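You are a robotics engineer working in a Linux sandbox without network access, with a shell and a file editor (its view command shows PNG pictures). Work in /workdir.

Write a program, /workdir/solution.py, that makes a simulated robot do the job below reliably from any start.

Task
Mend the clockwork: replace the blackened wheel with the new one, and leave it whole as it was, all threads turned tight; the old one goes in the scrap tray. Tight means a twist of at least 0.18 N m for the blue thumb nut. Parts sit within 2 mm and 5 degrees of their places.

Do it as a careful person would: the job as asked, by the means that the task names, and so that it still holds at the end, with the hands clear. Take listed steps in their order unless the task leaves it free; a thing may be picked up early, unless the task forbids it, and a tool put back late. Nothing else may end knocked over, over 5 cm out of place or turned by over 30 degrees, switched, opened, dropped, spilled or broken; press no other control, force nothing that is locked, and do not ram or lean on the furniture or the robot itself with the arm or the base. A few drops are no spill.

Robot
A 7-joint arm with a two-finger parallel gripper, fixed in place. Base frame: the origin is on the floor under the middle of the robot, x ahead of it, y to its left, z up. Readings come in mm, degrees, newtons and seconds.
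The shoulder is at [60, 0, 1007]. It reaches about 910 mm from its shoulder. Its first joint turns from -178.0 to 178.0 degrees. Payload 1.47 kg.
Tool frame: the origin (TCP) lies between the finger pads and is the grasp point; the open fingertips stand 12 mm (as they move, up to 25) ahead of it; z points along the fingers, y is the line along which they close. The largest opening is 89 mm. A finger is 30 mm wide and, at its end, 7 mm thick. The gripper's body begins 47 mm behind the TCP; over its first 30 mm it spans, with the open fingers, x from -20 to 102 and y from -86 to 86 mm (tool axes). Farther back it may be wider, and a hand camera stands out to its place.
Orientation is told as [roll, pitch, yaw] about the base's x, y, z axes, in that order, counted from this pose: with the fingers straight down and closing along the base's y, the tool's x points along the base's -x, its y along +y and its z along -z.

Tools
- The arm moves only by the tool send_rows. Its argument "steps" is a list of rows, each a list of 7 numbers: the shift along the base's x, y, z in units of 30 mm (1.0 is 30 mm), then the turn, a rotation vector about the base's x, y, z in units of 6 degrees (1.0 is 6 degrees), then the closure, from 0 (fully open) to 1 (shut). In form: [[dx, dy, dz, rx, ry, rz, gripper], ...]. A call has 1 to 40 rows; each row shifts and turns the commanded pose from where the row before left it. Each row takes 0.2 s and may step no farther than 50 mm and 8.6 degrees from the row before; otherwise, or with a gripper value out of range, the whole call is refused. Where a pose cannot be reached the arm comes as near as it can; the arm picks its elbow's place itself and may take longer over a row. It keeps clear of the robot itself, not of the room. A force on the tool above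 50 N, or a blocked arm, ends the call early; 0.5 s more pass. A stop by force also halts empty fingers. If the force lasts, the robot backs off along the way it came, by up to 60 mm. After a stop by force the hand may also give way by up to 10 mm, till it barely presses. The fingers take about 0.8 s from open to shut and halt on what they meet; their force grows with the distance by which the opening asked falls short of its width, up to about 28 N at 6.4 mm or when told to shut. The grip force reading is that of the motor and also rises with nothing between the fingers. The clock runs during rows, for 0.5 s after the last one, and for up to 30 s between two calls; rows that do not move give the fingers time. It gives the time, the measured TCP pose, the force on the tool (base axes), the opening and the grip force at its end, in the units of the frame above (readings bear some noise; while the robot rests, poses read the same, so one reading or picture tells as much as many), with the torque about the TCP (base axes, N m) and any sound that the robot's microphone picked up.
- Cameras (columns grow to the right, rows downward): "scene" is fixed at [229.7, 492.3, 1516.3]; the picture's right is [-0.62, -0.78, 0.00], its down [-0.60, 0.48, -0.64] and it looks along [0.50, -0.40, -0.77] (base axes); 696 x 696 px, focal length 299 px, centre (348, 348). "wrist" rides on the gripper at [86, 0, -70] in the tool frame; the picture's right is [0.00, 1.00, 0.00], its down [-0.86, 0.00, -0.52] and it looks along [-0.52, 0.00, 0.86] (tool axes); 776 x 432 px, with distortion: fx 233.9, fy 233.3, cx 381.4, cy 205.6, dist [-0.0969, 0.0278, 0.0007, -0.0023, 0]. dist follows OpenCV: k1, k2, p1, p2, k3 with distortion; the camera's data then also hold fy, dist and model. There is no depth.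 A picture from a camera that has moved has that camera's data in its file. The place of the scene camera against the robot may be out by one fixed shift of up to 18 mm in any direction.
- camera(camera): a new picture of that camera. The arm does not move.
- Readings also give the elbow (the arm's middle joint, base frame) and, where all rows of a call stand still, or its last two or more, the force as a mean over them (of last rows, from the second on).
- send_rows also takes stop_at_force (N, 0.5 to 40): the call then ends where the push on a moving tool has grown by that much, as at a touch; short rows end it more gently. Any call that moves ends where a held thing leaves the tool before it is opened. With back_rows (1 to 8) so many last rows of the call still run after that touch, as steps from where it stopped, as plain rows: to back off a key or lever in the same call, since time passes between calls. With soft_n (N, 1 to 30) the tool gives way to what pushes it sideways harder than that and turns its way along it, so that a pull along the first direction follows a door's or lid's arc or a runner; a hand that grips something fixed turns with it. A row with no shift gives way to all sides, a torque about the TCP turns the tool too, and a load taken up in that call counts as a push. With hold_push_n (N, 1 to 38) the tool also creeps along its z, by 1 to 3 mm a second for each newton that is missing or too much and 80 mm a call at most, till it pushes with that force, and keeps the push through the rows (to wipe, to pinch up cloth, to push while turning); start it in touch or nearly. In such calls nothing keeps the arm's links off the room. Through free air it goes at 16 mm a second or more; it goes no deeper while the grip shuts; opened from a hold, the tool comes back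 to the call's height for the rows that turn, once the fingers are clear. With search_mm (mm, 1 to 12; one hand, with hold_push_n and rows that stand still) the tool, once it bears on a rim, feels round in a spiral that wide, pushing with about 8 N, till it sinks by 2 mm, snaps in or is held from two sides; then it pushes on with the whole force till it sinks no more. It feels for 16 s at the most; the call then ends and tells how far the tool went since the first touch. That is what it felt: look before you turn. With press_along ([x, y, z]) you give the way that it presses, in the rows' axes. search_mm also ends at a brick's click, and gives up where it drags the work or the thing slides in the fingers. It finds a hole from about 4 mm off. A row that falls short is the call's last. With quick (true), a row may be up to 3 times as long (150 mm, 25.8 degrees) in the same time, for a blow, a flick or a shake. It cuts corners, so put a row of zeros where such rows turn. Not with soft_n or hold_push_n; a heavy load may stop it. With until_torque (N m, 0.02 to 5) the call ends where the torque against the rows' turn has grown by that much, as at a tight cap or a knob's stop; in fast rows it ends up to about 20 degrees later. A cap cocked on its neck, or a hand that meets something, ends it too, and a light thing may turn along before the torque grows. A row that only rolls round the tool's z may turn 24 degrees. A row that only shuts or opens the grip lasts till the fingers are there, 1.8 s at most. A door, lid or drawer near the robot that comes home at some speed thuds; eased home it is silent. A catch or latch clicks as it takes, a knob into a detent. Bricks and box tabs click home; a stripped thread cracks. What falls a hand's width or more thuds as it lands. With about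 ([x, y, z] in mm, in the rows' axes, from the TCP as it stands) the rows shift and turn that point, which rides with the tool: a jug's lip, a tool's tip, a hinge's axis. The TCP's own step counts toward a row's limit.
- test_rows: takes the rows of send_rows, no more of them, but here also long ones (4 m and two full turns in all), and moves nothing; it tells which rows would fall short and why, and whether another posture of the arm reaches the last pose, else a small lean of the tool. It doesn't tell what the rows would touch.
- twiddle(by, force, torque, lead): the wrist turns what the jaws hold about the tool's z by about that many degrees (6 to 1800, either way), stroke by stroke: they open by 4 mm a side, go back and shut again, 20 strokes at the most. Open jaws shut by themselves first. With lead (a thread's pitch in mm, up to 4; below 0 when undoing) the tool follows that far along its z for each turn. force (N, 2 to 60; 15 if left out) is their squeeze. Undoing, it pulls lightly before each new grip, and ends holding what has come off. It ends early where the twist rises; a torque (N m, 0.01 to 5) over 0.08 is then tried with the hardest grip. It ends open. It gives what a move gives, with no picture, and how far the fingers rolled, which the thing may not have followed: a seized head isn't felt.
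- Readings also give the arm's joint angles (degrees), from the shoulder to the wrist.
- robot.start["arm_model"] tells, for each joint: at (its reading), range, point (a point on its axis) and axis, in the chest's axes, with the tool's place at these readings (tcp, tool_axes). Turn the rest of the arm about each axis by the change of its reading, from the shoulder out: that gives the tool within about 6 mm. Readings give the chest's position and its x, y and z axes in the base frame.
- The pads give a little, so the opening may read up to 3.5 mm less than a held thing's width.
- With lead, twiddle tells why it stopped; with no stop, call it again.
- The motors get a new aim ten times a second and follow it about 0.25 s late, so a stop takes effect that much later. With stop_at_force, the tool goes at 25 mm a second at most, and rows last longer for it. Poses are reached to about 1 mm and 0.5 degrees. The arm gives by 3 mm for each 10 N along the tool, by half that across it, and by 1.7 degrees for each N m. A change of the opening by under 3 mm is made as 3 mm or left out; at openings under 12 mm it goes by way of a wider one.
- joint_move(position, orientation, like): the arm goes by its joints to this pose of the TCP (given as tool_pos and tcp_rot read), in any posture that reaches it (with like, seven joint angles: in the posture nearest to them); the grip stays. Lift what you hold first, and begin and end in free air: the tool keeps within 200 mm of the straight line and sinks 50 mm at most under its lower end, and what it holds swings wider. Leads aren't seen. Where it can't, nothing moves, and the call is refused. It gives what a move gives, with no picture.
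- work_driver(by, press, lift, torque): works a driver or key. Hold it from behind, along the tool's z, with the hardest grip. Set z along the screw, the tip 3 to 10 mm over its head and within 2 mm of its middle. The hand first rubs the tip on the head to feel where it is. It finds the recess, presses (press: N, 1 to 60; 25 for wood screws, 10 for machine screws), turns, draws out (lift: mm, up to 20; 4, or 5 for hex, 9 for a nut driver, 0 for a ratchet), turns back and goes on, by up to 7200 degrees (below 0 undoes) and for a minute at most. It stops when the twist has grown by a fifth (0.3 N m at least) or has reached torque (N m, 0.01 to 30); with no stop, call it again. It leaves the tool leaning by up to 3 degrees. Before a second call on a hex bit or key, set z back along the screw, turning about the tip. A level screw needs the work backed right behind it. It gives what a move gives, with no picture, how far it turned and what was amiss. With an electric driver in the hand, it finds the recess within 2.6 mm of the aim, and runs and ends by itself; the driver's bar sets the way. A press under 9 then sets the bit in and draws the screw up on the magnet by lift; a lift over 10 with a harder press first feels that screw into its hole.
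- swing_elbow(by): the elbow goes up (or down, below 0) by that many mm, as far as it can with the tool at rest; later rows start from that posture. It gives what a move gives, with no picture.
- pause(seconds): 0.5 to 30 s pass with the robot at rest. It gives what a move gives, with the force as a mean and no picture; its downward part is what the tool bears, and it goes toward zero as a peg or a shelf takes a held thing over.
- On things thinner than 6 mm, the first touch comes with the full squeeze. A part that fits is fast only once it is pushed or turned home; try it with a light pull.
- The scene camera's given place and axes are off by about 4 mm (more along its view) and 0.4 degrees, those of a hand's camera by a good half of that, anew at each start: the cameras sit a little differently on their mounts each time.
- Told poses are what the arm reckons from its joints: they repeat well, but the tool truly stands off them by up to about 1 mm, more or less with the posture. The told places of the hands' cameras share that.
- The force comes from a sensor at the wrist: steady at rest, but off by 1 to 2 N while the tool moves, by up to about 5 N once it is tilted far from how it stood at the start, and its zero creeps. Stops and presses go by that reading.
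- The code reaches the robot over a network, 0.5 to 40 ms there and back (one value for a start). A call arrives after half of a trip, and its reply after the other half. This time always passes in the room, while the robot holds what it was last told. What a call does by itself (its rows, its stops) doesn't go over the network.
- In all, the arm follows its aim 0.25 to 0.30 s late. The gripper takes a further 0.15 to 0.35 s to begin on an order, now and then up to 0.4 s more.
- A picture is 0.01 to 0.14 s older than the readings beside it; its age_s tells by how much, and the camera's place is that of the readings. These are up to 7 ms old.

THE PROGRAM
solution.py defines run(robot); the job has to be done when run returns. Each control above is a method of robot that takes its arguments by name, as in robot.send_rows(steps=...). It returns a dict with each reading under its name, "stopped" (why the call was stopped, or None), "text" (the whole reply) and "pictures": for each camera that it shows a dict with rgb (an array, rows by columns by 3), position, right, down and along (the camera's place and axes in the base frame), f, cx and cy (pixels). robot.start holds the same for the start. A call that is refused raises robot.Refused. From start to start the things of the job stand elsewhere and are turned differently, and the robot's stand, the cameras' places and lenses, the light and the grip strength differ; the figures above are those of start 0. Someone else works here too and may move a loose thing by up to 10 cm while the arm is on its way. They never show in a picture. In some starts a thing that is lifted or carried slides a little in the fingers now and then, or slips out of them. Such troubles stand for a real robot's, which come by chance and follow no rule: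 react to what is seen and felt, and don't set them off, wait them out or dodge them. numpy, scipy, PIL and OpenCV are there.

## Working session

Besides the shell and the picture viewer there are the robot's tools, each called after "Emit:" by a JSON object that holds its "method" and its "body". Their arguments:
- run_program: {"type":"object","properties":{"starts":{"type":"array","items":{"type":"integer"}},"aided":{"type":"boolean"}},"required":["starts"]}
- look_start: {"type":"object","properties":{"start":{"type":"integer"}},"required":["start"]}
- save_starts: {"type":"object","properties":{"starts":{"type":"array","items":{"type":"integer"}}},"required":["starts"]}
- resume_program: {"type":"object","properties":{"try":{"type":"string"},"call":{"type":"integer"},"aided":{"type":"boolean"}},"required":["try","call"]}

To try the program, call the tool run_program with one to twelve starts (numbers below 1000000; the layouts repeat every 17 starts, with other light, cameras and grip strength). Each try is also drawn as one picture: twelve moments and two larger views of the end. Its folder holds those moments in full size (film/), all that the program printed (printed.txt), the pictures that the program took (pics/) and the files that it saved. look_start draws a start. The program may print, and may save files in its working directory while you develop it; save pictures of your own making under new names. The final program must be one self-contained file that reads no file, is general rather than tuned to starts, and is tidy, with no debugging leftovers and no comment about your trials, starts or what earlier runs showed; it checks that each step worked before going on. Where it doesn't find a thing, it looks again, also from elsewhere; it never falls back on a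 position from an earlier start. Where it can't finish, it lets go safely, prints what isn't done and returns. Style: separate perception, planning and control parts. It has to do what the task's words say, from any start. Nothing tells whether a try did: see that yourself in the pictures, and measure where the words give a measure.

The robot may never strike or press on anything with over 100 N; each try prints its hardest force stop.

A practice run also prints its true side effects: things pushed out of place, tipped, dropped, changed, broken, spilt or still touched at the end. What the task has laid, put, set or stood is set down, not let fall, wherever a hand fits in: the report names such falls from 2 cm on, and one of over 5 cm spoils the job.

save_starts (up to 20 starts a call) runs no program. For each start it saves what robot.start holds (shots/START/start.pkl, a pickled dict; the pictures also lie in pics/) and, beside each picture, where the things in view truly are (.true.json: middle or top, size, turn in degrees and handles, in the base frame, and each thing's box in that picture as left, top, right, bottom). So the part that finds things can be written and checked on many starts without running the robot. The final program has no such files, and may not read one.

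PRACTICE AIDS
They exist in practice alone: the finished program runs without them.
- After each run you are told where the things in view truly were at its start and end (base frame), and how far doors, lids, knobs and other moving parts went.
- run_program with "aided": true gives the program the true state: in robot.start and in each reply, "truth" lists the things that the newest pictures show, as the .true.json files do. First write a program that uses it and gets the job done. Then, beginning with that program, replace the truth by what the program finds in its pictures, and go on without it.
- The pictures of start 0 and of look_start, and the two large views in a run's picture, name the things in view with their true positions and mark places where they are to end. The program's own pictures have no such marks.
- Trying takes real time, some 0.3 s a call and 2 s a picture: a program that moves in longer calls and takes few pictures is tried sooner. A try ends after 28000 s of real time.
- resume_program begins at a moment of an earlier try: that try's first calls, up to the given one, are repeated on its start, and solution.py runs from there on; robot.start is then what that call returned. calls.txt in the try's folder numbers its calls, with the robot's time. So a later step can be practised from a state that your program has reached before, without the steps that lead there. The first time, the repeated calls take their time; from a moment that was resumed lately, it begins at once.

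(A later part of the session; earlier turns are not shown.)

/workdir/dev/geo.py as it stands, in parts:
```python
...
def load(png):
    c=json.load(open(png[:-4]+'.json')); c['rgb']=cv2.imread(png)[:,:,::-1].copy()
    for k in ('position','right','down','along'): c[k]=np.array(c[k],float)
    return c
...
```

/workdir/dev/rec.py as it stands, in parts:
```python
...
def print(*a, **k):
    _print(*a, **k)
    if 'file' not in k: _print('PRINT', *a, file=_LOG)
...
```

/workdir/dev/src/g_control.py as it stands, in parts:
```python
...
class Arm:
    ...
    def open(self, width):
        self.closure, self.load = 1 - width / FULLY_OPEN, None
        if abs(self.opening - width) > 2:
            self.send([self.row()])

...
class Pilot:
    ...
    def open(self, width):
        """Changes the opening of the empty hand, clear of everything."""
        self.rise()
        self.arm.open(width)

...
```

```bash
cd /workdir && cat dev/src/h_job.py; cat dev/rec.py dev/x_flip.py
```

```text
# ======================================================================================
# The job
# ======================================================================================

LIKELY, SURE = 0.27, 0.38
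TIGHT, FIRM, SNUG = 0.18, 0.28, 0.08


class Lookout:
    """Takes the camera to where it can answer a question, and keeps the scene up to date."""

    def __init__(self, scene, planner, pilot):
        self.scene, self.planner, self.pilot, self.arm = scene, planner, pilot, pilot.arm

    def views_from(self, tools):
        if not self.arm.load:
            self.pilot.open(FULLY_OPEN)
        views = []
        for tool in tools:
            self.pilot.travel(tool)
            views.append(self.arm.look())
        return views

    def survey(self):
        """Finds the clockwork, calibrates the camera on it, maps the bench and finds the rest."""
        scene, arm, views = self.scene, self.arm, []
        for bearings in SWEEPS:
            tools = survey_views(bearings)
            arm.jump(tools[0])
            for tool in tools:
                arm.move(tool)
                views.append(arm.look())
            area = surveyed_area(bearings)
            score, pose = best_of(search(clockwork(True), views[-3:], *area, count=3))
            if score > SURE:
                break
        else:
            raise Unfinished("the clockwork cannot be found")
        scene.put_clock(pose)
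        self.planner.take_map(BenchMap(views, scene))
        close = self.views_from(calibration_views(scene.clock))
        score, pose = calibrate(pose, close)
        if score < SURE:
            arm.mount[:] = 0
            raise Setback("the clockwork is not where it was seen from afar")
        scene.put_clock(pose)
        for thing in (scene.tray, scene.new):
            score, pose = self.candidates(thing, views[-3:], *area, (0,))[0]
            thing.pose = pose if score > LIKELY else None
        self.find(scene.new)
        if scene.tray.pose is None:
            self.find(scene.tray)
        self.planner.take_map(BenchMap(views, scene))

    def candidates(self, thing, views, centre, radius, levels):
        """Where a thing may lie, the likeliest first, leaving out the places of other parts."""
        rivals = [other.middle() for other in self.scene.things(thing, self.scene.clock, self.scene.tray)]
        found = search(thing, views, centre, radius, levels if isinstance(thing, Part) else (0,))
        return [(score, pose) for score, pose in found if not isinstance(thing, Part)
                or all(np.linalg.norm(thing.middle(pose) - rival) > 10 for rival in rivals)] or [(0.0, None)]

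    def find(self, thing):
        """Looks for a thing where it was last seen, and then over the whole bench."""
        if thing.pose is not None and self.look_near(thing, thing.middle()):
            return
        for bearings in SWEEPS:
            views = self.views_from(survey_views(bearings))
            tried = []
            for score, pose in self.candidates(thing, views, *surveyed_area(bearings), (0,)):
                if score > 0.1 and len(tried) < 3 and all(np.linalg.norm(thing.middle(pose) - at) > 80 for at in tried):
                    tried.append(thing.middle(pose))
                    if self.look_near(thing, tried[-1]):
                        return
        raise Unfinished(f"the {thing.name} cannot be found")

    def look_near(self, thing, centre):
        """Looks round a place from three sides; tells whether the thing is there."""
        scene, is_part = self.scene, isinstance(thing, Part)
        for _ in range(3):
            views, levels, on_pin = self.views_from(self.planner.look_round(centre)), (0, 9), (0, None)
            if is_part and np.linalg.norm((centre - scene.clock.middle())[:2]) < 200:
                levels += (PLATE_TOP, PLATE_TOP + 12)
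                if self.follow_clock(views) and scene.seat_is_free_for(thing):
                    on_pin = on_its_pin(scene, thing, views)
            score, pose = self.candidates(thing, views, centre, 130, levels)[0]
            mounted = on_pin[0] > max(LIKELY, score - 0.1) and has_its_colour(thing, on_pin[1], views)
            score, pose = on_pin if mounted else (score, pose)
            if score < LIKELY:
                return False
            offset, centre = thing.middle(pose) - centre, thing.middle(pose)
            if np.linalg.norm(offset[:2]) < 35:
                break
        if score < SURE and not mounted:
            return False
        if thing is scene.clock:
            scene.put_clock(pose)
        else:
            thing.pose, thing.mounted, thing.doubtful = pose if mounted else levelled(pose), mounted, False
            thing.overturned = len(thing.rests) > 1 and tilt_of(pose) > 70
        return True

    def follow_clock(self, views):
        """Updates the clockwork's pose from close views; tells whether they show it."""
        score, pose = track_clock(self.scene, views)
        if score > 0.45:
            self.scene.put_clock(pose)
        return score > 0.45

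    def check_clock(self):
        """Gives a view that shows the clockwork where it is thought to be."""
        view = self.arm.look()
        if not self.follow_clock([view]):
            self.find(self.scene.clock)
            raise Setback("the clockwork has moved")
        return view

    def check(self, thing):
        """Looks from where the hand is, to see that a thing is where it is thought to be."""
        if thing.mounted:
            view = self.check_clock()
            score, pose = on_its_pin(self.scene, thing, [view])
        else:
            view = self.arm.look()
            score, pose = confirm(self.scene, thing, view)
        thing.doubtful = score < LIKELY
        if not thing.doubtful:
            thing.pose = pose
        return not thing.doubtful

    def make_sure_of(self, thing):
        if not self.check(thing):
            self.find(thing)

    def visit(self, thing):
        self.pilot.travel(self.planner.look_round(thing.middle())[1])
        self.make_sure_of(thing)

    def check_load(self, view):
        """Sees how the held part sits between the fingers."""
        score, pose = in_hand(self.arm.load, view)
        if score > 0.2:
            self.arm.hold(self.arm.load, pose)


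class Job:
    """The steps of the repair. Each one starts from whatever state it finds, so it can be tried again."""

    def __init__(self, robot):
        self.scene, self.arm = Scene(), Arm(robot)
        self.planner = Planner(self.scene)
        self.pilot = Pilot(self.arm, self.planner)
        self.lookout = Lookout(self.scene, self.planner, self.pilot)
        self.home = None

    def steps(self):
        """What is to be done, as (words, action, the part that it handles)."""
        scene = self.scene
        yield "find the things", self.lookout.survey, None
        yield "make room for the work", self.make_room, None
        for part in (*scene.nuts, scene.bridge, scene.silver, scene.copper):
            yield f"take off the {part.name}", self.park, part
        yield "put the blackened wheel in the scrap tray", self.scrap, scene.old
        for part in (scene.new, scene.copper, scene.silver, scene.bridge, *scene.nuts):
            yield f"fit the {part.name}", self.install, part
        yield "leave the clockwork in its place", self.put_back, None
        yield "see that the blackened wheel lies in the scrap tray", self.scrap, scene.old

    def persist(self, action, part, tries=8):
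        for _ in range(tries):
            try:
                if part and part.doubtful:
                    self.arm.wait(1)
                    self.lookout.find(part)
                return action(part) if part else action()
            except Setback as setback:
                print(f"Setback: {setback}.")
                if part and self.arm.load is not part:
                    part.doubtful = True
        raise Unfinished("too many setbacks")

    def make_room(self):
        """Slides the clockwork to where both nuts can be turned, and keeps a spot for the long bridge."""
        goal = self.planner.working_place()
        if goal is not self.scene.clock.pose:
            self.home = self.scene.clock.pose if self.home is None else self.home
            self.slide_clock(goal)
        self.planner.reserve(self.scene.bridge, upright_hold(self.scene.bridge))

    def put_back(self):
        if self.home is not None:
            self.slide_clock(self.home)

    def slide_clock(self, goal):
        """Slides the whole clockwork over the bench by its bridge."""
        arm, scene = self.arm, self.scene
        self.grip_on_pin(scene.bridge)
        arm.load, grip = None, inverse(scene.clock.pose) @ arm.pose
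        tool = goal @ grip
        tool[2, 3] = arm.pose[2, 3]
        if not arm.feel(tool, 30, 4):
            arm.settle(tool, 1.0)
        arm.open(scene.bridge.opening + 16)
        scene.put_clock(arm.pose @ inverse(grip))
        self.pilot.rise()
        self.lookout.check_clock()
        if np.linalg.norm(scene.clock.pose[:2, 3] - goal[:2, 3]) > 4:
            raise Setback("the clockwork did not slide all the way")

    def grip_on_pin(self, part):
        yaw = self.planner.yaw_at_seat(part)
        self.pilot.open(part.opening)
        tool = grasp(part, part.pose, yaw)
        self.pilot.approach(poised(part, tool))
        self.lookout.check_clock()
        self.pilot.grip(part, self.planner.regrasp(part, tool))

    def fetch(self, part):
        """Gets a part into the hand, off the clockwork or from where it lies."""
        if self.arm.load is part:
            return
        if not part.mounted:
            self.pick_up(part)
            return
        self.grip_on_pin(part)
        if part in self.scene.nuts:
            self.unscrew(part)
        clear = part.entry - part.seat[2] - self.scene.rise_of(part) + 6
        if self.arm.feel(shifted(self.arm.pose, clear * UP), 12, 4):
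            self.arm.open(part.opening)
            raise Setback(f"the {part.name} does not come off")
        part.mounted = False

    def fetch_squarely(self, part):
        """Gets a part into the hand the right way up, standing it up on the bench as often as that takes."""
        for _ in range(6):
            self.fetch(part)
            if is_square(part, self.arm.held):
                return
            self.park(part)
        raise Setback(f"the {part.name} will not stand up")

    def pick_up(self, part):
        self.pilot.open(part.opening)
        tool = self.pilot.first_in_reach(self.planner.grasps(part))
        self.pilot.approach(poised(part, tool))
        if not self.lookout.check(part):
            raise Setback(f"the {part.name} is not where it was")
        self.pilot.grip(part, self.planner.regrasp(part, tool))

    def set_down(self, part, spot):
        """Stands the held part up on a spot, by touch, and lets go."""
        arm, options = self.arm, self.planner.set_downs(part, self.arm.held, spot, self.planner.heights(part))
        yaw, _ = attitude(self.pilot.first_in_reach([tool for _, tool in options]))

        def over_spot(rise):
            return placing(part, arm.held, spot[:3, 3] + rise * UP, yaw)

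        self.pilot.approach(over_spot(30))
        self.lookout.check_load(arm.look())
        touched = arm.feel(over_spot(10), 3, 4) or arm.feel(over_spot(-10), 2.5)
        if not (touched and self.is_down_to(spot[2, 3] + 5)):
            self.planner.block(spot, 25)
            raise Setback(f"the spot for the {part.name} is not clear")
        arm.open(part.opening + 4)
        arm.feel(poised(part, arm.pose), 8, 5)
        if part.overturned:
            self.lookout.find(part)
        else:
            part.pose = flat_pose(*part.pose[:2, 3], spot[2, 3], heading(part.pose[:, 0]))
            self.lookout.make_sure_of(part)

    def is_down_to(self, height):
        """Whether the held part has come down to a height, if only by sliding in the fingers."""
        arm = self.arm
        if lowest_point(arm.load, arm.held, arm.pose) > height:
            self.lookout.check_load(arm.look())
        return lowest_point(arm.load, arm.held, arm.pose) <= height

    def park(self, part):
        self.fetch(part)
        self.set_down(part, self.planner.reserve(part, self.arm.held))
        del self.planner.spots[part]

    def scrap(self, wheel):
        """Sets a wheel down in the scrap tray, unless it is seen to lie there."""
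        tray = self.scene.tray
        if self.arm.load is not wheel and self.scene.is_in_tray(wheel):
            self.lookout.visit(tray)
            self.lookout.make_sure_of(wheel)
            if self.scene.is_in_tray(wheel):
                return
        self.fetch_squarely(wheel)
        self.lookout.visit(tray)
        self.set_down(wheel, shifted(tray.pose, TRAY_FLOOR * UP))
        self.lookout.make_sure_of(tray)
        if not self.scene.is_in_tray(wheel):
            raise Setback(f"the {wheel.name} is not in the scrap tray")

    def install(self, part):
        """Puts a part in its place, turns it tight if it is a nut, and sees that it sits right down."""
        arm, scene = self.arm, self.scene
        rest = THREAD_LENGTH if part in scene.nuts else 0.0
        if not scene.is_seated(part, rest):
            self.fetch_squarely(part)
            self.insert(part, rest)
        elif part in scene.nuts:
            self.grip_on_pin(part)
        else:
            return
        fast = part not in scene.nuts or self.screw_down(part)
        arm.open(part.opening)
        arm.feel(poised(part, arm.pose), 8, 5)
        self.lookout.make_sure_of(part)
        if not (fast and scene.is_seated(part)):
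            if part.mounted:
                self.park(part)
            raise Setback(f"the {part.name} did not go right home")

    def insert(self, part, rest):
        """Lowers the held part over its pin or stud until it is `rest` above its seat."""
        arm, scene, entry = self.arm, self.scene, part.entry - part.seat[2]
        yaw = self.planner.yaw_at_seat(part)

        def over_seat(rise):
            seat = scene.seat_of(part)
            along = wrapped(heading(seat[:, 0]) - yaw, 180) if part is scene.bridge else 0.0
            return placing(part, arm.held, seat[:3, 3] + rise * UP, yaw + along)

        self.pilot.approach(over_seat(entry + 12))
        self.lookout.check_load(self.lookout.check_clock())
        if not is_square(part, arm.held):
            raise Setback(f"the {part.name} has turned in the fingers")
        arm.feel(over_seat(entry + 4), 4, 3)
        arm.settle(over_seat(entry + 4), 0.35)
        arm.feel(over_seat(rest - 3), 3)
        home = scene.seat_of(part)[2, 3] + rest + min(3, (entry - rest) / 2)
        for _ in range(2):
            if self.is_down_to(home):
                break
            arm.feel_for_hole()
            if part.pose[2, 3] > home:
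                arm.feel(shifted(arm.pose, (home - 6 - part.pose[2, 3]) * UP), 5)
        if not self.is_down_to(home):
            self.park(part)
            raise Setback(f"the {part.name} does not go on")
        part.mounted = True

    def regrip(self, nut, rise, yaw):
        """Lets go of a nut on its stud, winds the wrist to a yaw and takes the nut again."""
        arm = self.arm
        nut.pose = shifted(self.scene.seat_of(nut), rise * UP)
        arm.open(nut.opening)
        arm.roll(yaw - attitude(arm.pose)[0])
        arm.settle(grasp(nut, nut.pose, yaw), 0.9)
        idle_twist = arm.twist
        arm.shut(nut)
        return idle_twist

    def unscrew(self, nut):
        """Undoes a nut stroke by stroke; near the end of its thread, light pulls tell when it is free."""
        arm, lead = self.arm, PITCH * STROKE / 360
        start, _ = stroke_yaws(nut.pose[:3, 3])
        for rise in np.arange(self.scene.rise_of(nut), 2 * THREAD_LENGTH + 2, lead):
            if rise > THREAD_LENGTH - 1:
                arm.hold(nut, nut.pose)
                low = arm.pose[2, 3]
                arm.feel(shifted(arm.pose, 9 * UP), 5, 3)
                if arm.pose[2, 3] > low + 7:
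                    return
            self.regrip(nut, min(rise, THREAD_LENGTH + 2), start)
            arm.roll(STROKE, lead)
        arm.open(nut.opening)
        raise Setback(f"the {nut.name} does not come off its thread")

    def screw_down(self, nut):
        """Runs a nut down in strokes, pressing lightly at first so that the thread takes; tells if it got tight."""
        arm, lead = self.arm, PITCH * STROKE / 360
        _, start = stroke_yaws(nut.pose[:3, 3])
        height = min(self.scene.rise_of(nut), THREAD_LENGTH)
        for stroke in range(24):
            rise = max(height - stroke * lead, 0)
            self.regrip(nut, rise, start)
            if rise > THREAD_LENGTH - 1:
                arm.send([arm.row(-UP)])
            if arm.roll(-STROKE, -lead, until_torque=SNUG) and self.tighten(nut, rise, start):
                return True
        return False

    def tighten(self, nut, rise, yaw):
        """Turns a nut in small steps until the twist is well over what counts as tight."""
        idle_twist, twists = self.regrip(nut, rise, yaw - 30), []
        while len(twists) < 30 and sum(twist >= FIRM for twist in twists) < 2:
            self.arm.roll(-3, step=1.5)
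            twists.append(self.arm.twist - idle_twist)
            if len(twists) >= 8 and max(twists[-8:]) < SNUG:
                return False
        print(f"The {nut.name} took a twist of {max(twists):.2f} N m.")
        return sorted(twists)[-2] > TIGHT + 0.04

    def put_away(self):
        if self.arm.load and not self.arm.load.mounted:
            self.park(self.arm.load)

    def let_go(self):
        """Opens the fingers, after lowering what they hold until it rests on something."""
        arm = self.arm
        if arm.load:
            arm.feel(shifted(arm.pose, (BENCH - 10 - arm.load.pose[2, 3]) * UP), 3, 3)
        arm.open(min(arm.opening + 12, FULLY_OPEN))

    def stand_clear(self):
        if self.planner.bench:
            self.pilot.travel(survey_views([bearing(self.arm.pose[:3, 3])])[0])

    def withdraw(self):
        """Sets down whatever is still held, and takes the hand up and away."""
        for action in (self.put_away, self.let_go, self.stand_clear):
            try:
                self.persist(action, None, tries=3)
            except Exception as trouble:
                print(f"While withdrawing: {trouble}.")


def run(robot):
    job = Job(robot)
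    steps = list(job.steps())
    try:
        while steps:
            job.persist(*steps[0][1:])
            steps.pop(0)
        print("The clockwork is mended, and the blackened wheel lies in the scrap tray.")
    except Exception as reason:
        print(f"Stopped: {reason}. Not done: {'; '.join(words for words, _, _ in steps)}.")
    job.withdraw()


# ---- DEV recorder (not part of the final program) ----
import pickle as _pk, time as _tm
_LOG = open('log.txt', 'w', buffering=1)
def log(*a): print(*a, file=_LOG)
class _Rec:
    def __init__(s, robot): s.r = robot; s.start = robot.start; s.Refused = robot.Refused; s.n = 0; s.k = 0; s.last = robot.start
    def __getattr__(s, name):
        def f(**kw):
            import sys
            st = []; fr = sys._getframe(1)
            while fr and len(st) < 3 and fr.f_code.co_name != '_run_code':
                if fr.f_code.co_name not in ('send', 'call', 'f', 'run', 'persist', '<module>', '_run_code', '<listcomp>', '<genexpr>', 'wrap'): st.append(fr.f_code.co_name)
                fr = fr.f_back
            who = '<'.join(st)
            s.k += 1
            r = getattr(s.r, name)(**kw)
            if name == 'camera':
                _TRUTH[:] = [r['truth']] if 'truth' in r else []
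                d = dict(r); d['tag'] = who; d['pose'] = s.last['tool_pos'], s.last['tcp_rot'], s.last['opening']; d['mount'] = _MOUNT[0].copy() if _MOUNT else None
                _pk.dump(d, open('v%03d.pkl' % s.n, 'wb')); log('#%d' % s.k, 'SNAP', s.n, who); s.n += 1
            elif 'tool_pos' in r and name != 'test_rows':
                s.last = r
                log('#%d' % s.k, who, 't', r['time'], r['tool_pos'], r['tcp_rot'], 'F', r.get('mean force', r['force']), 'T', r['ft_torque'], 'op', r['opening'], r['finger_force'], 'j7', r['joint angles'][6], (r['stopped'] or '').replace('stopped in ', '').split(';')[0][:70], r.get('sound', ''))
                if 'search_mm' in kw: log('    went', r.get('the tool went since the first touch'))
            else: log('#%d' % s.k, name, who, r.get('text', '')[:200])
            return r
        return f
_MOUNT = []; _TRUTH = []
_init = Arm.__init__
def _ini(self, robot): _init(self, robot); _MOUNT[:] = [self.mount]
Arm.__init__ = _ini
def _fmt(x):
    if isinstance(x, np.ndarray) and x.shape == (4, 4): return '%s y%.1f t%.1f' % (x[:3, 3].round(1), heading(x[:, 0]), tilt_of(x))
    if isinstance(x, (list, tuple)): return '(' + ', '.join(_fmt(y) for y in x[:6]) + ')'
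    if isinstance(x, float): return '%.2f' % x
    return str(getattr(x, 'name', x))
def _trace(name):
    fn = globals()[name]
    def wrap(*a, **k):
        t0 = _tm.process_time(); r = fn(*a, **k)
        extra = ' HELD ' + _fmt(inverse(a[1].tool) @ r[1]) + ' slant %.1f' % slant_of(inverse(a[1].tool) @ r[1]) if name == 'in_hand' else ''
        T = [x for x in a if isinstance(x, Thing)]
        if T and name != 'search' and _TRUTH:
            key = {'first': 'thumb nut', 'second': 'thumb nut', 'new': 'new wheel', 'scrap': 'scrap tray'}.get(T[0].name.split()[0], T[0].name.split()[0])
            c = [t for t in _TRUTH[0] if key in t['name'] and 'centre' in t]
            if c:
                t = min(c, key=lambda t: np.linalg.norm(T[0].middle(r[1]) - t['centre'])); extra += ' ERR %s tilt %s' % ((T[0].middle(r[1]) - t['centre']).round(1), t['tilt'])
        log('   ', name, [x.name for x in a if isinstance(x, Thing)], _fmt(r), extra, '%.1fs' % (_tm.process_time() - t0)); return r
    globals()[name] = wrap
for _n in ('search', 'calibrate', 'track_clock', 'on_its_pin', 'in_hand', 'confirm'):
    if _n in globals(): _trace(_n)
_persist = Job.persist
def _pers(self, action, part, **k):
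    log('STEP', action.__name__, getattr(part, 'name', ''))
    try: return _persist(self, action, part, **k)
    except Exception as e:
        if not isinstance(e, Unfinished):
            import traceback; traceback.print_exc(file=_LOG); _print('CRASH', repr(e))
        raise
Job.persist = _pers
_print = print
def print(*a, **k):
    _print(*a, **k)
    if 'file' not in k: _print('PRINT', *a, file=_LOG)
_run = run
def run(robot):
    try: _run(_Rec(robot))
    except Exception as e:
        import traceback; traceback.print_exc(file=_LOG); _print('CRASH', repr(e))

# ---- DEV: overturn parts on purpose ----
_steps = Job.steps
def _overturn(self, part):
    global slant_of
    keep = slant_of
    for _ in range(3):
        if tilt_of(part.pose) > 120: break
        slant_of = lambda held: wrapped(keep(held) + 180)
        try:
            part.overturned = True
            self.park(part)
        finally:
            slant_of = keep
        print('DEV', part.name, 'tilt', round(tilt_of(part.pose)))
def _dev_steps(self):
    for step in _steps(self):
        if step[0] == 'fit the new wheel':
            for part in (self.scene.nuts[0], self.scene.silver, self.scene.copper, self.scene.new):
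                yield 'overturn', _overturn.__get__(self), part
        yield step
Job.steps = _dev_steps
```

```bash
cd /workdir && cat dev/s.sh dev/l.sh dev/t18.py dev/t20.py dev/t19.py; ls runs; cat runs/016_start116/printed.txt; dev/s.sh 016_start116 "fit the new\|install new" 120 170
```

```text
#!/bin/bash
# s.sh run from-pattern nlines : only perception + key moves
dev/l.sh $1 "$2" 2000 400 | grep -vE "move<|rise|open<|feel<approach|wait" | sed -E 's/^(.*search \[[^]]*\] \(\([^)]*\), \([^)]*\)).*/\1/; s/ F \[[^]]*\]//; s/#[0-9]+ v[0-9]+#/#/g; s/ t [0-9.]+ / /' | cut -c1-${4:-170} | head -${3:-40}
#!/bin/bash
# l.sh run from-pattern nlines : compact log
awk -v p="$2" '$0~p{f=1} f' /workdir/runs/$1/log.txt | grep -vE "settle<|test_rows|track_clock \[\] \(0\.[6-9]|regrip|roll<" | sed -E 's/ T \[[^]]*\]//; s/ j7 [-0-9.]+//; s/ [0-9.]+s$//; s/the force on the tool changed by as much as was asked/FORCE/; s/(SNAP [0-9]+).*/\1/; s/<[a-z_]+ t / t /' | awk '/SNAP/{printf "%s v%s", $1,$3; next} {print}' | cut -c1-${4:-175} | head -${3:-40}
exec(open('/workdir/dev/m_core.py').read())
P=parts()
def lv(f):
    v=pickle.load(open(f,'rb')); return loadv(f,v['mount'].copy())
ims=[]
for a in sys.argv[2:]:
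    r,s,n,k,half=a.split(','); half=int(half)
    v=lv(f'/workdir/runs/{r}_start{s}/v{int(n):03d}.pkl'); ts=tr(v,k)
    t=min(ts,key=lambda t:np.linalg.norm(np.array(t['centre'][:2])-v.tool[:2,3])); print(a,t)
    ims.append(cv2.resize(overlay(v,[],np.array(t['centre'],float),half=half,sc=4),(400,400),interpolation=cv2.INTER_AREA))
mont(ims,int(sys.argv[1]))
exec(open('/workdir/dev/m_core.py').read())
def lv(f):
    v=pickle.load(open(f,'rb')); return loadv(f,v['mount'].copy())
ims=[]
for a in sys.argv[2:]:
    r,s,n,x,y,z,half=a.split(',')
    v=lv(f'/workdir/runs/{r}_start{s}/v{int(n):03d}.pkl'); c=np.array([x,y,z],float)
    print(n,[(t['name'][:12],t['centre'],t['tilt']) for t in v.truth if 'centre' in t and np.linalg.norm(np.array(t['centre'])-c)<70])
    ims.append(cv2.resize(overlay(v,[],c,half=int(half),sc=4),(400,400),interpolation=cv2.INTER_AREA))
mont(ims,int(sys.argv[1]))
exec(open('/workdir/dev/m_core.py').read())
P=parts()
def lv(f):
    v=pickle.load(open(f,'rb')); return loadv(f,v['mount'].copy())
for a in sys.argv[1:]:
    r,s,n,k=a.split(','); n=int(n)
    V=[lv(f'/workdir/runs/{r}_start{s}/v{i:03d}.pkl') for i in range(n-2,n+1)]
    t=min([t for v in V for t in tr(v,k)],key=lambda t:np.linalg.norm(np.array(t['centre'][:2])-V[1].tool[:2,3]))
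    t0=time.time(); F=search(P[k],V,np.array(t['centre'])+[5,5,0],130,(0,9,26,38)); print(a,t['centre'],t['tilt'],'%.1fs'%(time.time()-t0))
    print('   ',' | '.join('%.2f %s t%.0f u%.1f'%(sc,(P[k].middle(p)-t['centre']).round(0),tilt_of(p),P[k].underside(p)-780) for sc,p in F[:4]))
002_start0
003_start9
004_start0
005_start0
006_start2
007_start0
008_start0
009_start0
009_start13
009_start2
009_start3
009_start6
009_start9
010_start0
010_start4
010_start6
010_start8
011_start1
011_start12
011_start13
011_start15
011_start16
011_start2
011_start3
011_start5
011_start9
012_start13
012_start2
012_start3
012_start5
012_start6
012_start9
013_start0
013_start2
013_start3
013_start9
014_start0
014_start2
014_start3
014_start9
015_start0
015_start106
015_start109
015_start111
015_start118
015_start3
016_start102
016_start110
016_start114
016_start116
Setback: the first thumb nut is not where it was.
DEV first thumb nut tilt 90
DEV first thumb nut tilt 178
DEV silver wheel tilt 54
DEV silver wheel tilt 145
DEV copper wheel tilt 37
DEV copper wheel tilt 32
DEV copper wheel tilt 39
DEV new wheel tilt 133
Setback: the spot for the copper wheel is not clear.
Setback: the copper wheel did not go right home.
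Setback: the copper wheel did not go right home.
Setback: the copper wheel did not go right home.
Setback: the copper wheel did not go right home.
Setback: the copper wheel does not go on.
Stopped: the silver wheel cannot be found. Not done: fit the silver wheel; fit the bridge; fit the first thumb nut; fit the second thumb nut; leave the clockwork in its place; see that the blackened wheel lies in the scrap tray.
STEP install new wheel
#533 v76    confirm ['new wheel'] (0.38, [594.2 338.8 806.4] y58.1 t131.9) 
#535 feel<grip [604.9, 322.9, 813.7] [0.1, 55.8, -58.0] op 62.8 0.0  
#541 shut<grip [604.7, 322.9, 814.1] [0.0, 55.8, -58.0] op 50.0 28.0  
#546 v77    in_hand ['new wheel'] (0.27, [587.7 356.  824.6] y3.8 t48.1)  HELD [ 4.2 -0.9 20.1] y99.8 t104.1 slant -75.9
#547 feel<set_down [585.4, 361.1, 823.2] [-0.3, -28.2, -59.6] op 50.0 28.0  
#548 feel<set_down [585.7, 361.0, 812.2] [0.3, -28.1, -60.1] op 50.0 27.9 row 9: FORCE 
#550 feel<set_down [585.6, 361.2, 852.4] [0.3, -28.0, -60.1] op 66.8 0.0  
#558 v80    search ['new wheel'] ((0.63, [576.6 366.9 779.6] y1.1 t0.5), (0.38, [576.4 367.6 780.7] y-137.8 t13.6)
#563 v81    confirm ['new wheel'] (0.49, [576.8 367.3 780. ] y1.3 t0.0) 
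#564 feel<grip [576.6, 367.4, 822.4] [0.2, 0.2, -28.4] op 23.5 0.0  
#570 shut<grip [576.7, 367.0, 822.6] [0.4, 0.0, -29.1] op 11.1 27.7  
#574 v82    in_hand ['new wheel'] (0.33, [691.2 188.3 854.6] y-60.0 t0.1)  HELD [ 0.1 -0.8 42.6] y145.3 t180.0 slant -0.0
#575 feel<insert [694.3, 187.8, 889.6] [-0.4, 0.1, -95.2] op 11.1 27.6  
#581 feel<insert [693.8, 188.3, 848.7] [0.0, -0.1, -94.7] op 11.1 28.3 row 30: FORCE 
#583 feel<install [693.0, 188.6, 870.9] [0.1, -0.1, -94.7] op 23.5 0.1  
#584 v83    on_its_pin ['new wheel'] (0.51, [692.6 187.6 805.1] y-60.3 t0.0) 
STEP install copper wheel
#590 v84    confirm ['copper wheel'] (0.44, [318.3 419.4 788.3] y8.5 t39.9) 
#592 feel<grip [344.3, 420.0, 820.4] [0.6, 40.2, 3.0] op 23.5 0.1  
#597 shut<grip [345.5, 420.7, 821.3] [0.1, 40.1, 2.4] op 10.5 28.3  
#601 v85    in_hand ['copper wheel'] (0.20, [689.6 154.3 857.6] y-88.6 t0.7)  HELD [-0.3 -0.3 39.8] y173.7 t179.2 slant 0.1
#602 feel<insert [690.4, 156.5, 890.9] [-0.2, -0.1, -94.9] op 10.5 27.8 row 4: FORCE 
#608 feel<insert [690.8, 156.1, 889.5] [0.1, 0.0, -94.8] op 10.5 27.8 row 3: FORCE 
#609 v86    in_hand ['copper wheel'] (0.23, [690.7 155.8 849.7] y-70.5 t0.9)  HELD [-0.3 -0.2 39.8] y155.7 t179.2 slant 0.1
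#610 feel_for_hole<insert [691.3, 160.2, 851.4] [0.2, -0.6, -94.8] op 10.5 28.4 row 10: it sank and bears again, or is held from two sides 
    went [-0.2, 4.0, -38.0]
#611 feel<insert [691.3, 160.2, 851.4] [0.2, -0.6, -94.8] op 10.5 27.9 row 4: FORCE 
#612 v87    in_hand ['copper wheel'] (0.13, [691.3 159.4 811.6] y-12.4 t1.2)  HELD [-0.3 -0.1 39.8] y97.6 t179.2 slant 0.1
#613 feel_for_hole<insert [690.3, 159.7, 851.6] [1.3, -0.2, -95.4] op 10.5 27.8 row 10: it sank and bears again, or is held from two sides 
    went [-1.0, -0.5, -0.1]
#614 feel<insert [691.0, 159.4, 851.4] [0.0, -0.3, -95.3] op 10.5 28.0 row 5: FORCE 
#615 v88    in_hand ['copper wheel'] (0.13, [690.2 158.9 809.6] y-30.6 t0.9)  HELD [-0.4 -0.8 41.8] y115.4 t179.2 slant 0.1
#620 v89    in_hand ['copper wheel'] (0.28, [588.2 346.5 809.4] y48.9 t1.1)  HELD [-0.3 -1.2 39.8] y101.2 t179.2 slant 0.1
#621 feel<set_down [589.0, 349.4, 829.5] [-0.2, 0.0, -29.9] op 10.5 27.8  
#622 feel<set_down [589.2, 349.3, 825.5] [-0.2, 0.0, -30.4] op 10.5 27.8 row 6: FORCE 
#623 v90    in_hand ['copper wheel'] (0.28, [588.8 348.  785.7] y114.3 t0.6)  HELD [-0.3 -1.2 39.8] y35.3 t179.2 slant 0.1
PRINT Setback: the spot for the copper wheel is not clear.
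#627 v91    in_hand ['copper wheel'] (0.23, [690.2 155.4 852.1] y82.7 t0.7)  HELD [-0.3 -0.8 42.6] y2.6 t179.2 slant 0.1
#628 feel<insert [690.5, 156.4, 890.4] [0.0, 0.2, -94.7] op 10.5 28.1  
#630 feel<insert [690.3, 156.6, 889.5] [0.1, 0.2, -94.7] op 10.5 28.1 row 3: FORCE 
#631 v92    in_hand ['copper wheel'] (0.20, [689.7 156.5 846.9] y144.9 t0.9)  HELD [-0.3 -0.7 42.6] y-59.6 t179.2 slant 0.1
#632 feel_for_hole<insert [690.7, 159.2, 850.8] [0.8, 0.1, -95.2] op 10.5 28.4 row 10: it sank and bears again, or is held from two sides 
    went [0.1, 2.0, -38.4]
#634 feel<install [691.3, 159.3, 874.1] [0.3, 0.3, -95.2] op 23.5 0.0  
#635 v93    on_its_pin ['copper wheel'] (0.39, [690.  156.4 811.4] y-86.8 t0.0) 
#640 feel<grip [690.3, 156.9, 853.5] [0.1, -0.1, -94.7] op 23.5 0.0  
#646 shut<grip [690.3, 156.9, 854.1] [0.4, -0.1, -94.7] op 10.5 27.9  
#647 feel<fetch [689.2, 156.8, 891.6] [0.0, 0.1, -94.7] op 10.5 27.8  
#652 v95    in_hand ['copper wheel'] (0.34, [595.5 425.1 807.7] y42.5 t0.1)  HELD [-0.6 -2.  45.7] y107.4 t180.0 slant 0.0
#653 feel<set_down [596.4, 430.5, 836.4] [0.0, 0.0, -30.1] op 10.5 27.8  
#654 feel<set_down [596.7, 430.9, 827.9] [0.0, 0.0, -30.1] op 10.5 28.1 row 8: FORCE 
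#656 feel<set_down [596.3, 431.1, 848.0] [0.0, 0.0, -30.1] op 27.5 0.0  
#657 v96    confirm ['copper wheel'] (0.27, [596.7 428.3 780. ] y41.5 t0.0) 
PRINT Setback: the copper wheel did not go right home.
#666 v99    search ['copper wheel'] ((0.50, [599.  429.8 780.8] y48.9 t6.9), (0.37, [594.5 434.7 814.2] y121.6 t170.6)
#671 v100    confirm ['copper wheel'] (0.44, [599.5 430.3 781.3] y46.1 t6.7) 
#672 feel<grip [594.4, 432.0, 825.0] [0.3, -8.3, -20.8] op 23.9 0.0  
#678 shut<grip [594.4, 433.6, 824.5] [0.1, -7.8, -20.7] op 10.7 26.4  
#682 v101    in_hand ['copper wheel'] (0.26, [688.5 156.9 855.5] y10.7 t0.3)  HELD [ 0.1 -1.  43.6] y74.1 t178.7 slant -1.3
#683 feel<insert [690.7, 157.5, 889.8] [-0.5, -1.4, -94.7] op 10.7 25.9  
#689 feel<insert [691.1, 157.1, 850.5] [-0.1, -1.4, -94.9] op 10.7 26.2 row 30: FORCE 
#691 feel<install [690.8, 157.0, 872.2] [0.0, -1.3, -94.9] op 23.1 0.0  
#692 v102    on_its_pin ['copper wheel'] (0.34, [689.6 156.3 811.4] y-95.5 t0.0) 
#697 feel<grip [689.8, 156.2, 853.2] [0.0, 0.4, -94.9] op 23.1 0.0  
#702 shut<grip [690.4, 156.5, 854.1] [0.0, 0.0, -94.9] op 10.7 28.1  
#703 feel<fetch [690.0, 156.3, 890.6] [-0.1, 0.0, -94.9] op 10.7 27.7  
#708 v104    in_hand ['copper wheel'] (0.31, [597.  428.6 807.6] y-28.4 t0.2)  HELD [-0.3  1.2 45.4] y178.7 t180.0 slant -0.0
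#709 feel<set_down [595.1, 427.5, 835.9] [-0.2, 0.3, -30.2] op 10.7 27.8  
#710 feel<set_down [594.9, 427.6, 828.2] [-0.2, 0.3, -30.2] op 10.7 28.2 row 8: FORCE 
#712 feel<set_down [594.7, 427.6, 847.9] [0.4, -0.1, -30.2] op 27.9 0.1  
#713 v105    confirm ['copper wheel'] (0.36, [594.4 427.6 780. ] y-28.3 t0.0) 
PRINT Setback: the copper wheel did not go right home.
#722 v108    search ['copper wheel'] ((0.46, [594.5 425.4 779.9] y38.2 t5.8), (0.26, [464.6 424.  783.6] y-160.8 t32.7)
#727 v109    confirm ['copper wheel'] (0.48, [594.8 425.4 781.5] y39.3 t7.2) 
#728 feel<grip [595.2, 425.7, 826.0] [0.1, 4.1, -71.9] op 23.1 0.1  
#734 shut<grip [594.6, 426.3, 826.6] [-0.2, 3.7, -72.0] op 11.1 28.1  
#738 v110    in_hand ['copper wheel'] (0.33, [688.8 156.9 854.7] y16.0 t0.2)  HELD [-4.1 -1.1 44.9] y69.3 t168.8 slant 11.2
#739 feel<insert [690.3, 151.4, 892.9] [-0.4, 11.0, -95.1] op 11.1 27.4  
#745 feel<insert [691.0, 152.0, 890.6] [0.3, 11.3, -94.6] op 10.7 27.7 row 4: FORCE 
#746 v111    in_hand ['copper wheel'] (0.25, [690.  156.9 845.8] y25.1 t0.2)  HELD [-4.1 -1.6 44.9] y60.7 t168.8 slant 11.2
#747 feel_for_hole<insert [689.4, 151.4, 874.3] [1.2, 10.1, -94.5] op 10.5 27.9 row 10: it sank and bears again, or is held from two sides 
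    went [-1.8, -0.6, -16.1]
#748 feel<insert [689.9, 151.3, 874.1] [0.3, 10.3, -94.7] op 10.5 27.8 row 5: FORCE 
#749 v112    in_hand ['copper wheel'] (0.21, [688.9 155.4 829.2] y35.1 t0.9)  HELD [-4.1 -1.5 44.9] y50.7 t168.8 slant 11.2
#750 feel_for_hole<insert [690.7, 152.3, 851.9] [-0.2, 9.2, -94.9] op 10.5 28.0 row 10: it sank and bears again, or is held from two sides 
    went [0.6, 1.0, -22.1]
#752 feel<install [690.8, 152.1, 873.7] [-0.2, 9.2, -94.9] op 23.5 0.2  
#753 v113    on_its_pin ['copper wheel'] (0.41, [689.9 156.5 811. ] y-43.9 t0.0) 
#758 feel<grip [689.5, 156.1, 853.4] [-0.1, 0.1, -95.1] op 23.5 0.0  
#759 shut<grip [690.3, 155.6, 853.3] [0.1, 0.1, -95.1] op 10.5 27.9  
#760 feel<fetch [689.9, 156.3, 891.1] [-0.1, 0.1, -95.0] op 10.5 28.6  
#765 v115    in_hand ['copper wheel'] (0.31, [596.1 426.3 804.4] y35.9 t0.3)  HELD [ 0.7 -0.9 48.1] y114.0 t180.0 slant 0.0
#766 feel<set_down [596.7, 428.7, 839.2] [0.3, 0.1, -30.1] op 10.5 27.5  
#767 feel<set_down [597.1, 428.6, 827.5] [0.0, -0.1, -29.9] op 10.5 28.0 row 11: FORCE 
#769 feel<set_down [596.8, 429.4, 845.1] [0.0, -0.1, -29.9] op 27.5 0.0  
#770 v116    confirm ['copper wheel'] (0.30, [594.9 429.1 780. ] y101.6 t0.0) 
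PRINT Setback: the copper wheel did not go right home.
#779 v119    search ['copper wheel'] ((0.46, [596.3 426.7 781.8] y20.8 t5.8), (0.42, [593.  428.8 813.9] y164.6 t175.7)
#784 v120    confirm ['copper wheel'] (0.43, [596.8 427.  782.4] y20.8 t6.9) 
#786 feel<grip [595.7, 428.2, 826.4] [0.3, 0.2, -61.2] op 23.9 0.1  
#791 shut<grip [595.7, 429.1, 826.5] [-0.2, -0.1, -61.7] op 11.1 28.3  
#795 v121    in_hand ['copper wheel'] (0.28, [687.8 155.6 855. ] y8.1 t0.3)  HELD [-2.3 -1.1 44.1] y77.0 t173.1 slant 6.9
#796 feel<insert [690.9, 153.2, 890.6] [-0.2, 6.8, -95.0] op 11.1 27.7  
#800 feel<insert [690.9, 152.9, 890.4] [0.3, 6.7, -95.0] op 11.1 28.2 row 4: FORCE 
#801 v122    in_hand ['copper wheel'] (0.29, [689.6 155.9 846.3] y6.4 t0.3)  HELD [-2.3 -1.8 44.1] y78.7 t173.1 slant 6.9
#802 feel_for_hole<insert [690.0, 152.9, 876.8] [0.4, 7.1, -94.7] op 10.5 27.8 row 10: it sank and bears again, or is held from two sides 
    went [-0.6, -0.3, -13.5]
#803 feel<insert [690.5, 153.5, 864.9] [-0.1, 7.2, -94.8] op 10.5 28.2 row 12: FORCE 
#804 v123    in_hand ['copper wheel'] (0.21, [689.5 156.8 820.8] y24.4 t0.3)  HELD [-2.3 -1.2 44.1] y61.0 t173.1 slant 6.9
#805 feel_for_hole<insert [691.0, 153.7, 851.6] [-0.4, 6.9, -95.0] op 10.5 28.1 row 10: it sank and bears again, or is held from two sides 
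    went [0.5, 0.1, 0.0]
#807 feel<install [691.2, 153.8, 873.8] [0.1, 6.8, -94.9] op 23.5 0.1  
#808 v124    on_its_pin ['copper wheel'] (0.42, [689.6 156.4 811. ] y-68.7 t0.0) 
#813 feel<grip [689.4, 156.6, 853.4] [0.2, -0.1, -95.3] op 23.5 0.0  
#819 shut<grip [690.3, 156.3, 853.1] [-0.1, 0.1, -94.8] op 10.5 28.0  
#820 feel<fetch [689.9, 156.4, 890.6] [-0.1, 0.0, -94.8] op 10.5 27.6  
#825 v126    in_hand ['copper wheel'] (0.28, [596.8 428.9 810.4] y1.8 t0.1)  HELD [ 0.   1.  42.4] y148.2 t180.0 slant 0.0
#826 feel<set_down [595.5, 428.0, 831.8] [0.0, -0.4, -30.5] op 10.5 28.5  
#827 feel<set_down [596.0, 427.7, 827.2] [0.1, -0.4, -30.0] op 10.5 27.6 row 7: FORCE awk: warning: escape sequence `\|' treated as plain `|'
```

```bash
cd /workdir && python dev/t20.py 4 016,116,84,318,419,795,45 016,116,93,690,156,825,50 016,116,96,597,428,795,45 016,116,97,597,428,795,45 016,116,98,597,428,795,45 016,116,99,597,428,795,45 016,116,100,597,428,795,45 016,116,83,692,187,820,50
```

```text
84 []
93 []
96 []
97 []
98 []
99 []
100 []
83 []
```

View /workdir/dev/m0.png

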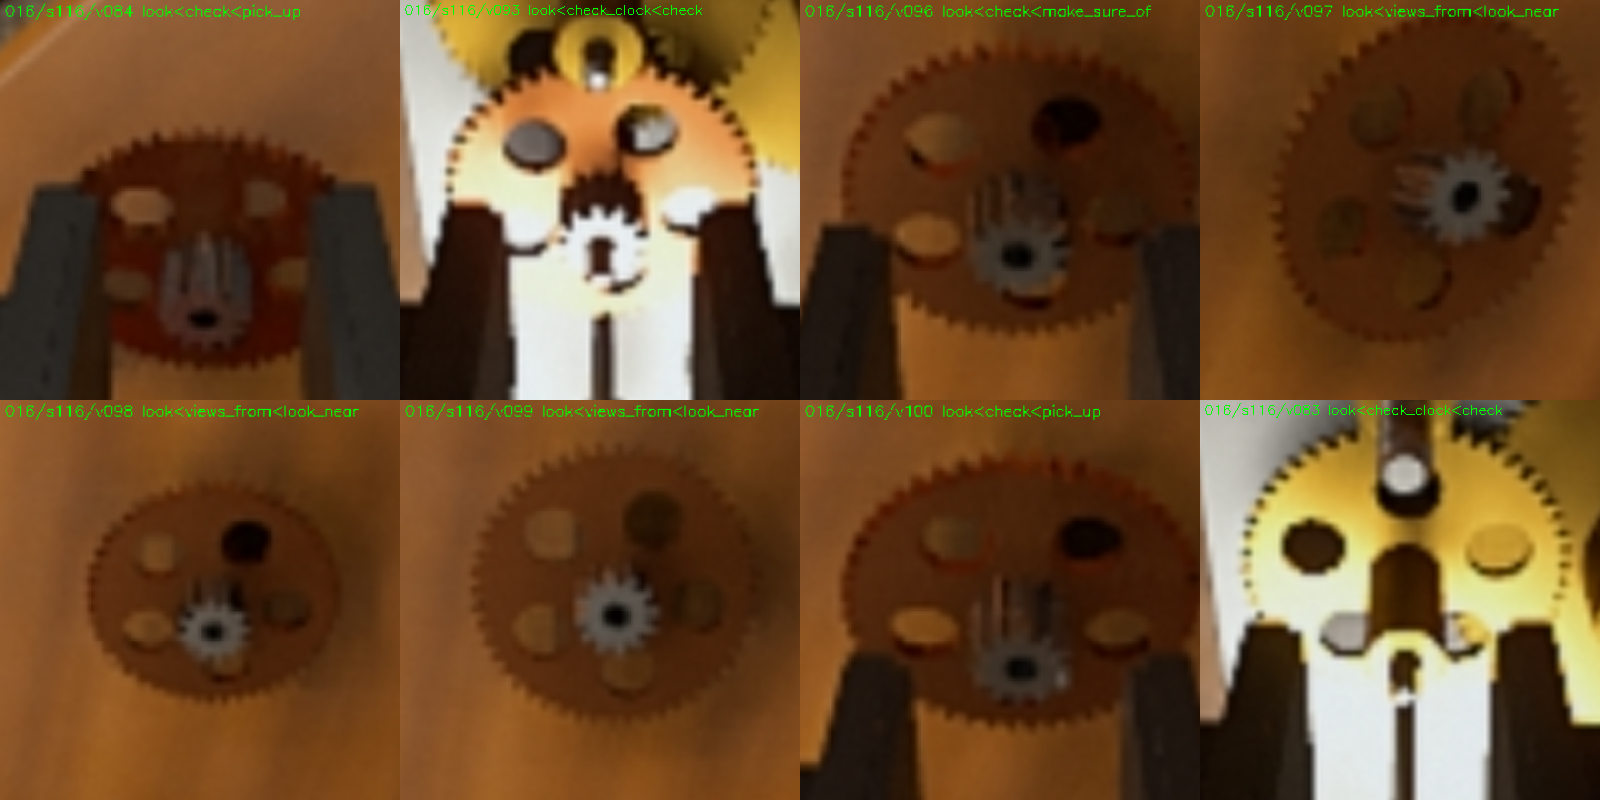

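```bash
cd /workdir; cat dev/m_core.py; python - <<'E'
import pickle
for s in (102,110,114,116):
    v=pickle.load(open(f'/workdir/runs/016_start{s}/v070.pkl','rb')); print(s, v.keys(), len(v.get('truth',[])))
E
grep -h "search \[" runs/016_start*/log.txt | cut -c1-150 | head -5; nproc
```

```text
import pickle,glob,sys,time,json,os
for _f in ('a_head','b_solids','c_things','d_vision','e_search','f_plan'):
    if os.path.exists(f'/workdir/dev/src/{_f}.py'): exec(compile(open(f'/workdir/dev/src/{_f}.py').read(),_f,'exec'))
def told_pose(pos,rpy): return pose_of(pos,Rotation.from_euler('xyz',rpy,degrees=True).as_matrix()@FINGERS_DOWN)
def loadv(f,mount):
    v=pickle.load(open(f,'rb')); w=View(v['pictures']['wrist'],told_pose(*v['pose'][:2]),v['pose'][2],mount); w.truth=v.get('truth',[]); w.tag=v.get('tag',''); w.name=f.split('runs/')[-1].replace('_start','/s').replace('.pkl',''); w.opening=v['pose'][2]; return w
def tr(v,name): return [t for t in v.truth if name in t['name']]
def overlay(v,items,centre=None,half=60,sc=4,label=None):
    im=cv2.resize(v.rgb[:,:,::-1],None,fx=sc,fy=sc,interpolation=cv2.INTER_CUBIC)
    for k,(solids,pose) in enumerate(items):
        P,px,n=v.edges(solids,pose)
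        for p in px: cv2.circle(im,tuple(np.round((p+0.5)*sc-0.5).astype(int).tolist()),1,[(0,255,0),(255,0,255),(255,255,0)][k%3],-1)
    if centre is not None:
        c=v.pixels(np.array([centre],float))[0] if len(centre)==3 else np.array(centre)
        im=cv2.getRectSubPix(im,(2*half*sc,2*half*sc),(float(round(c[0]*sc))-0.5,float(round(c[1]*sc))-0.5))
    cv2.putText(im,label or (v.name+' '+v.tag),(4,14),0,0.45,(0,255,0),1)
    return im
def ortho(v,pose,xr,yr,z,res):
    X,Y=np.meshgrid(np.arange(xr[0],xr[1],res)+res/2,np.arange(yr[1],yr[0],-res)-res/2)
    P=apply(pose,np.dstack([X,Y,np.full(X.shape,float(z))]))
    return cv2.remap(v.rgb[:,:,::-1].copy(),v.pixels(P),None,cv2.INTER_CUBIC)
def mont(ims,cols,out='/workdir/dev/m0.png'):
    ims=list(ims)
    while len(ims)%cols: ims.append(np.zeros_like(ims[0]))
    cv2.imwrite(out,np.vstack([np.hstack(ims[i:i+cols]) for i in range(0,len(ims),cols)]))
def clock_truth(v):
    t=tr(v,'clockwork plate')[0]; c=np.array(t['centre'],float); c[:2]-=30*direction(t['yaw']+90)[:2]
    return flat_pose(c[0],c[1],780,t['yaw'])
def parts():
    S=Scene(); return dict(new=S.new,black=S.old,copper=S.copper,silver=S.silver,nut=S.nuts[0],bridge=S.bridge)
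MM=pickle.load(open('/workdir/dev/mounts.pkl','rb')) if os.path.exists('/workdir/dev/mounts.pkl') else {}
102 dict_keys(['stopped', 'text', 'taken', 'truth', 'pictures', 'tag', 'pose', 'mount']) 0
110 dict_keys(['stopped', 'text', 'taken', 'truth', 'pictures', 'tag', 'pose', 'mount']) 16
114 dict_keys(['stopped', 'text', 'taken', 'truth', 'pictures', 'tag', 'pose', 'mount']) 16
116 dict_keys(['stopped', 'text', 'taken', 'truth', 'pictures', 'tag', 'pose', 'mount']) 0
    search ['clockwork'] ((0.72, [612.6 176.5 780. ] y-50.7 t0.0), (0.25, [592.9 186.5 780. ] y-72.8 t0.0), (0.20, [649.3 177.9 780. ] y-12.9 t0.0))  
    search ['scrap tray'] ((0.75, [374.8 409.8 780. ] y135.4 t0.0), (0.50, [390.1 413.6 780. ] y135.6 t0.0), (0.43, [320.  492.4 780. ] y134.2 t0.0)) 
    search ['new wheel'] ((0.47, [538.8 354.7 781.5] y11.8 t8.8), (0.46, [673.4 582.9 804.5] y65.9 t134.4), (0.40, [542.3 353.8 781.2] y9.4 t3.5), (0.
    search ['new wheel'] ((0.70, [541.7 354.7 780.1] y10.2 t1.0), (0.35, [542.3 355.6 780.9] y87.4 t11.3), (0.26, [543.2 360.3 779.6] y33.5 t3.1), (0.
    search ['first thumb nut'] ((0.60, [547.6 119.7 790.5] y-78.1 t90.3), (0.52, [543.4 134.5 790.5] y-80.7 t89.7), (0.37, [671.3 166.8 805.1] y-0.0 t
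2
```

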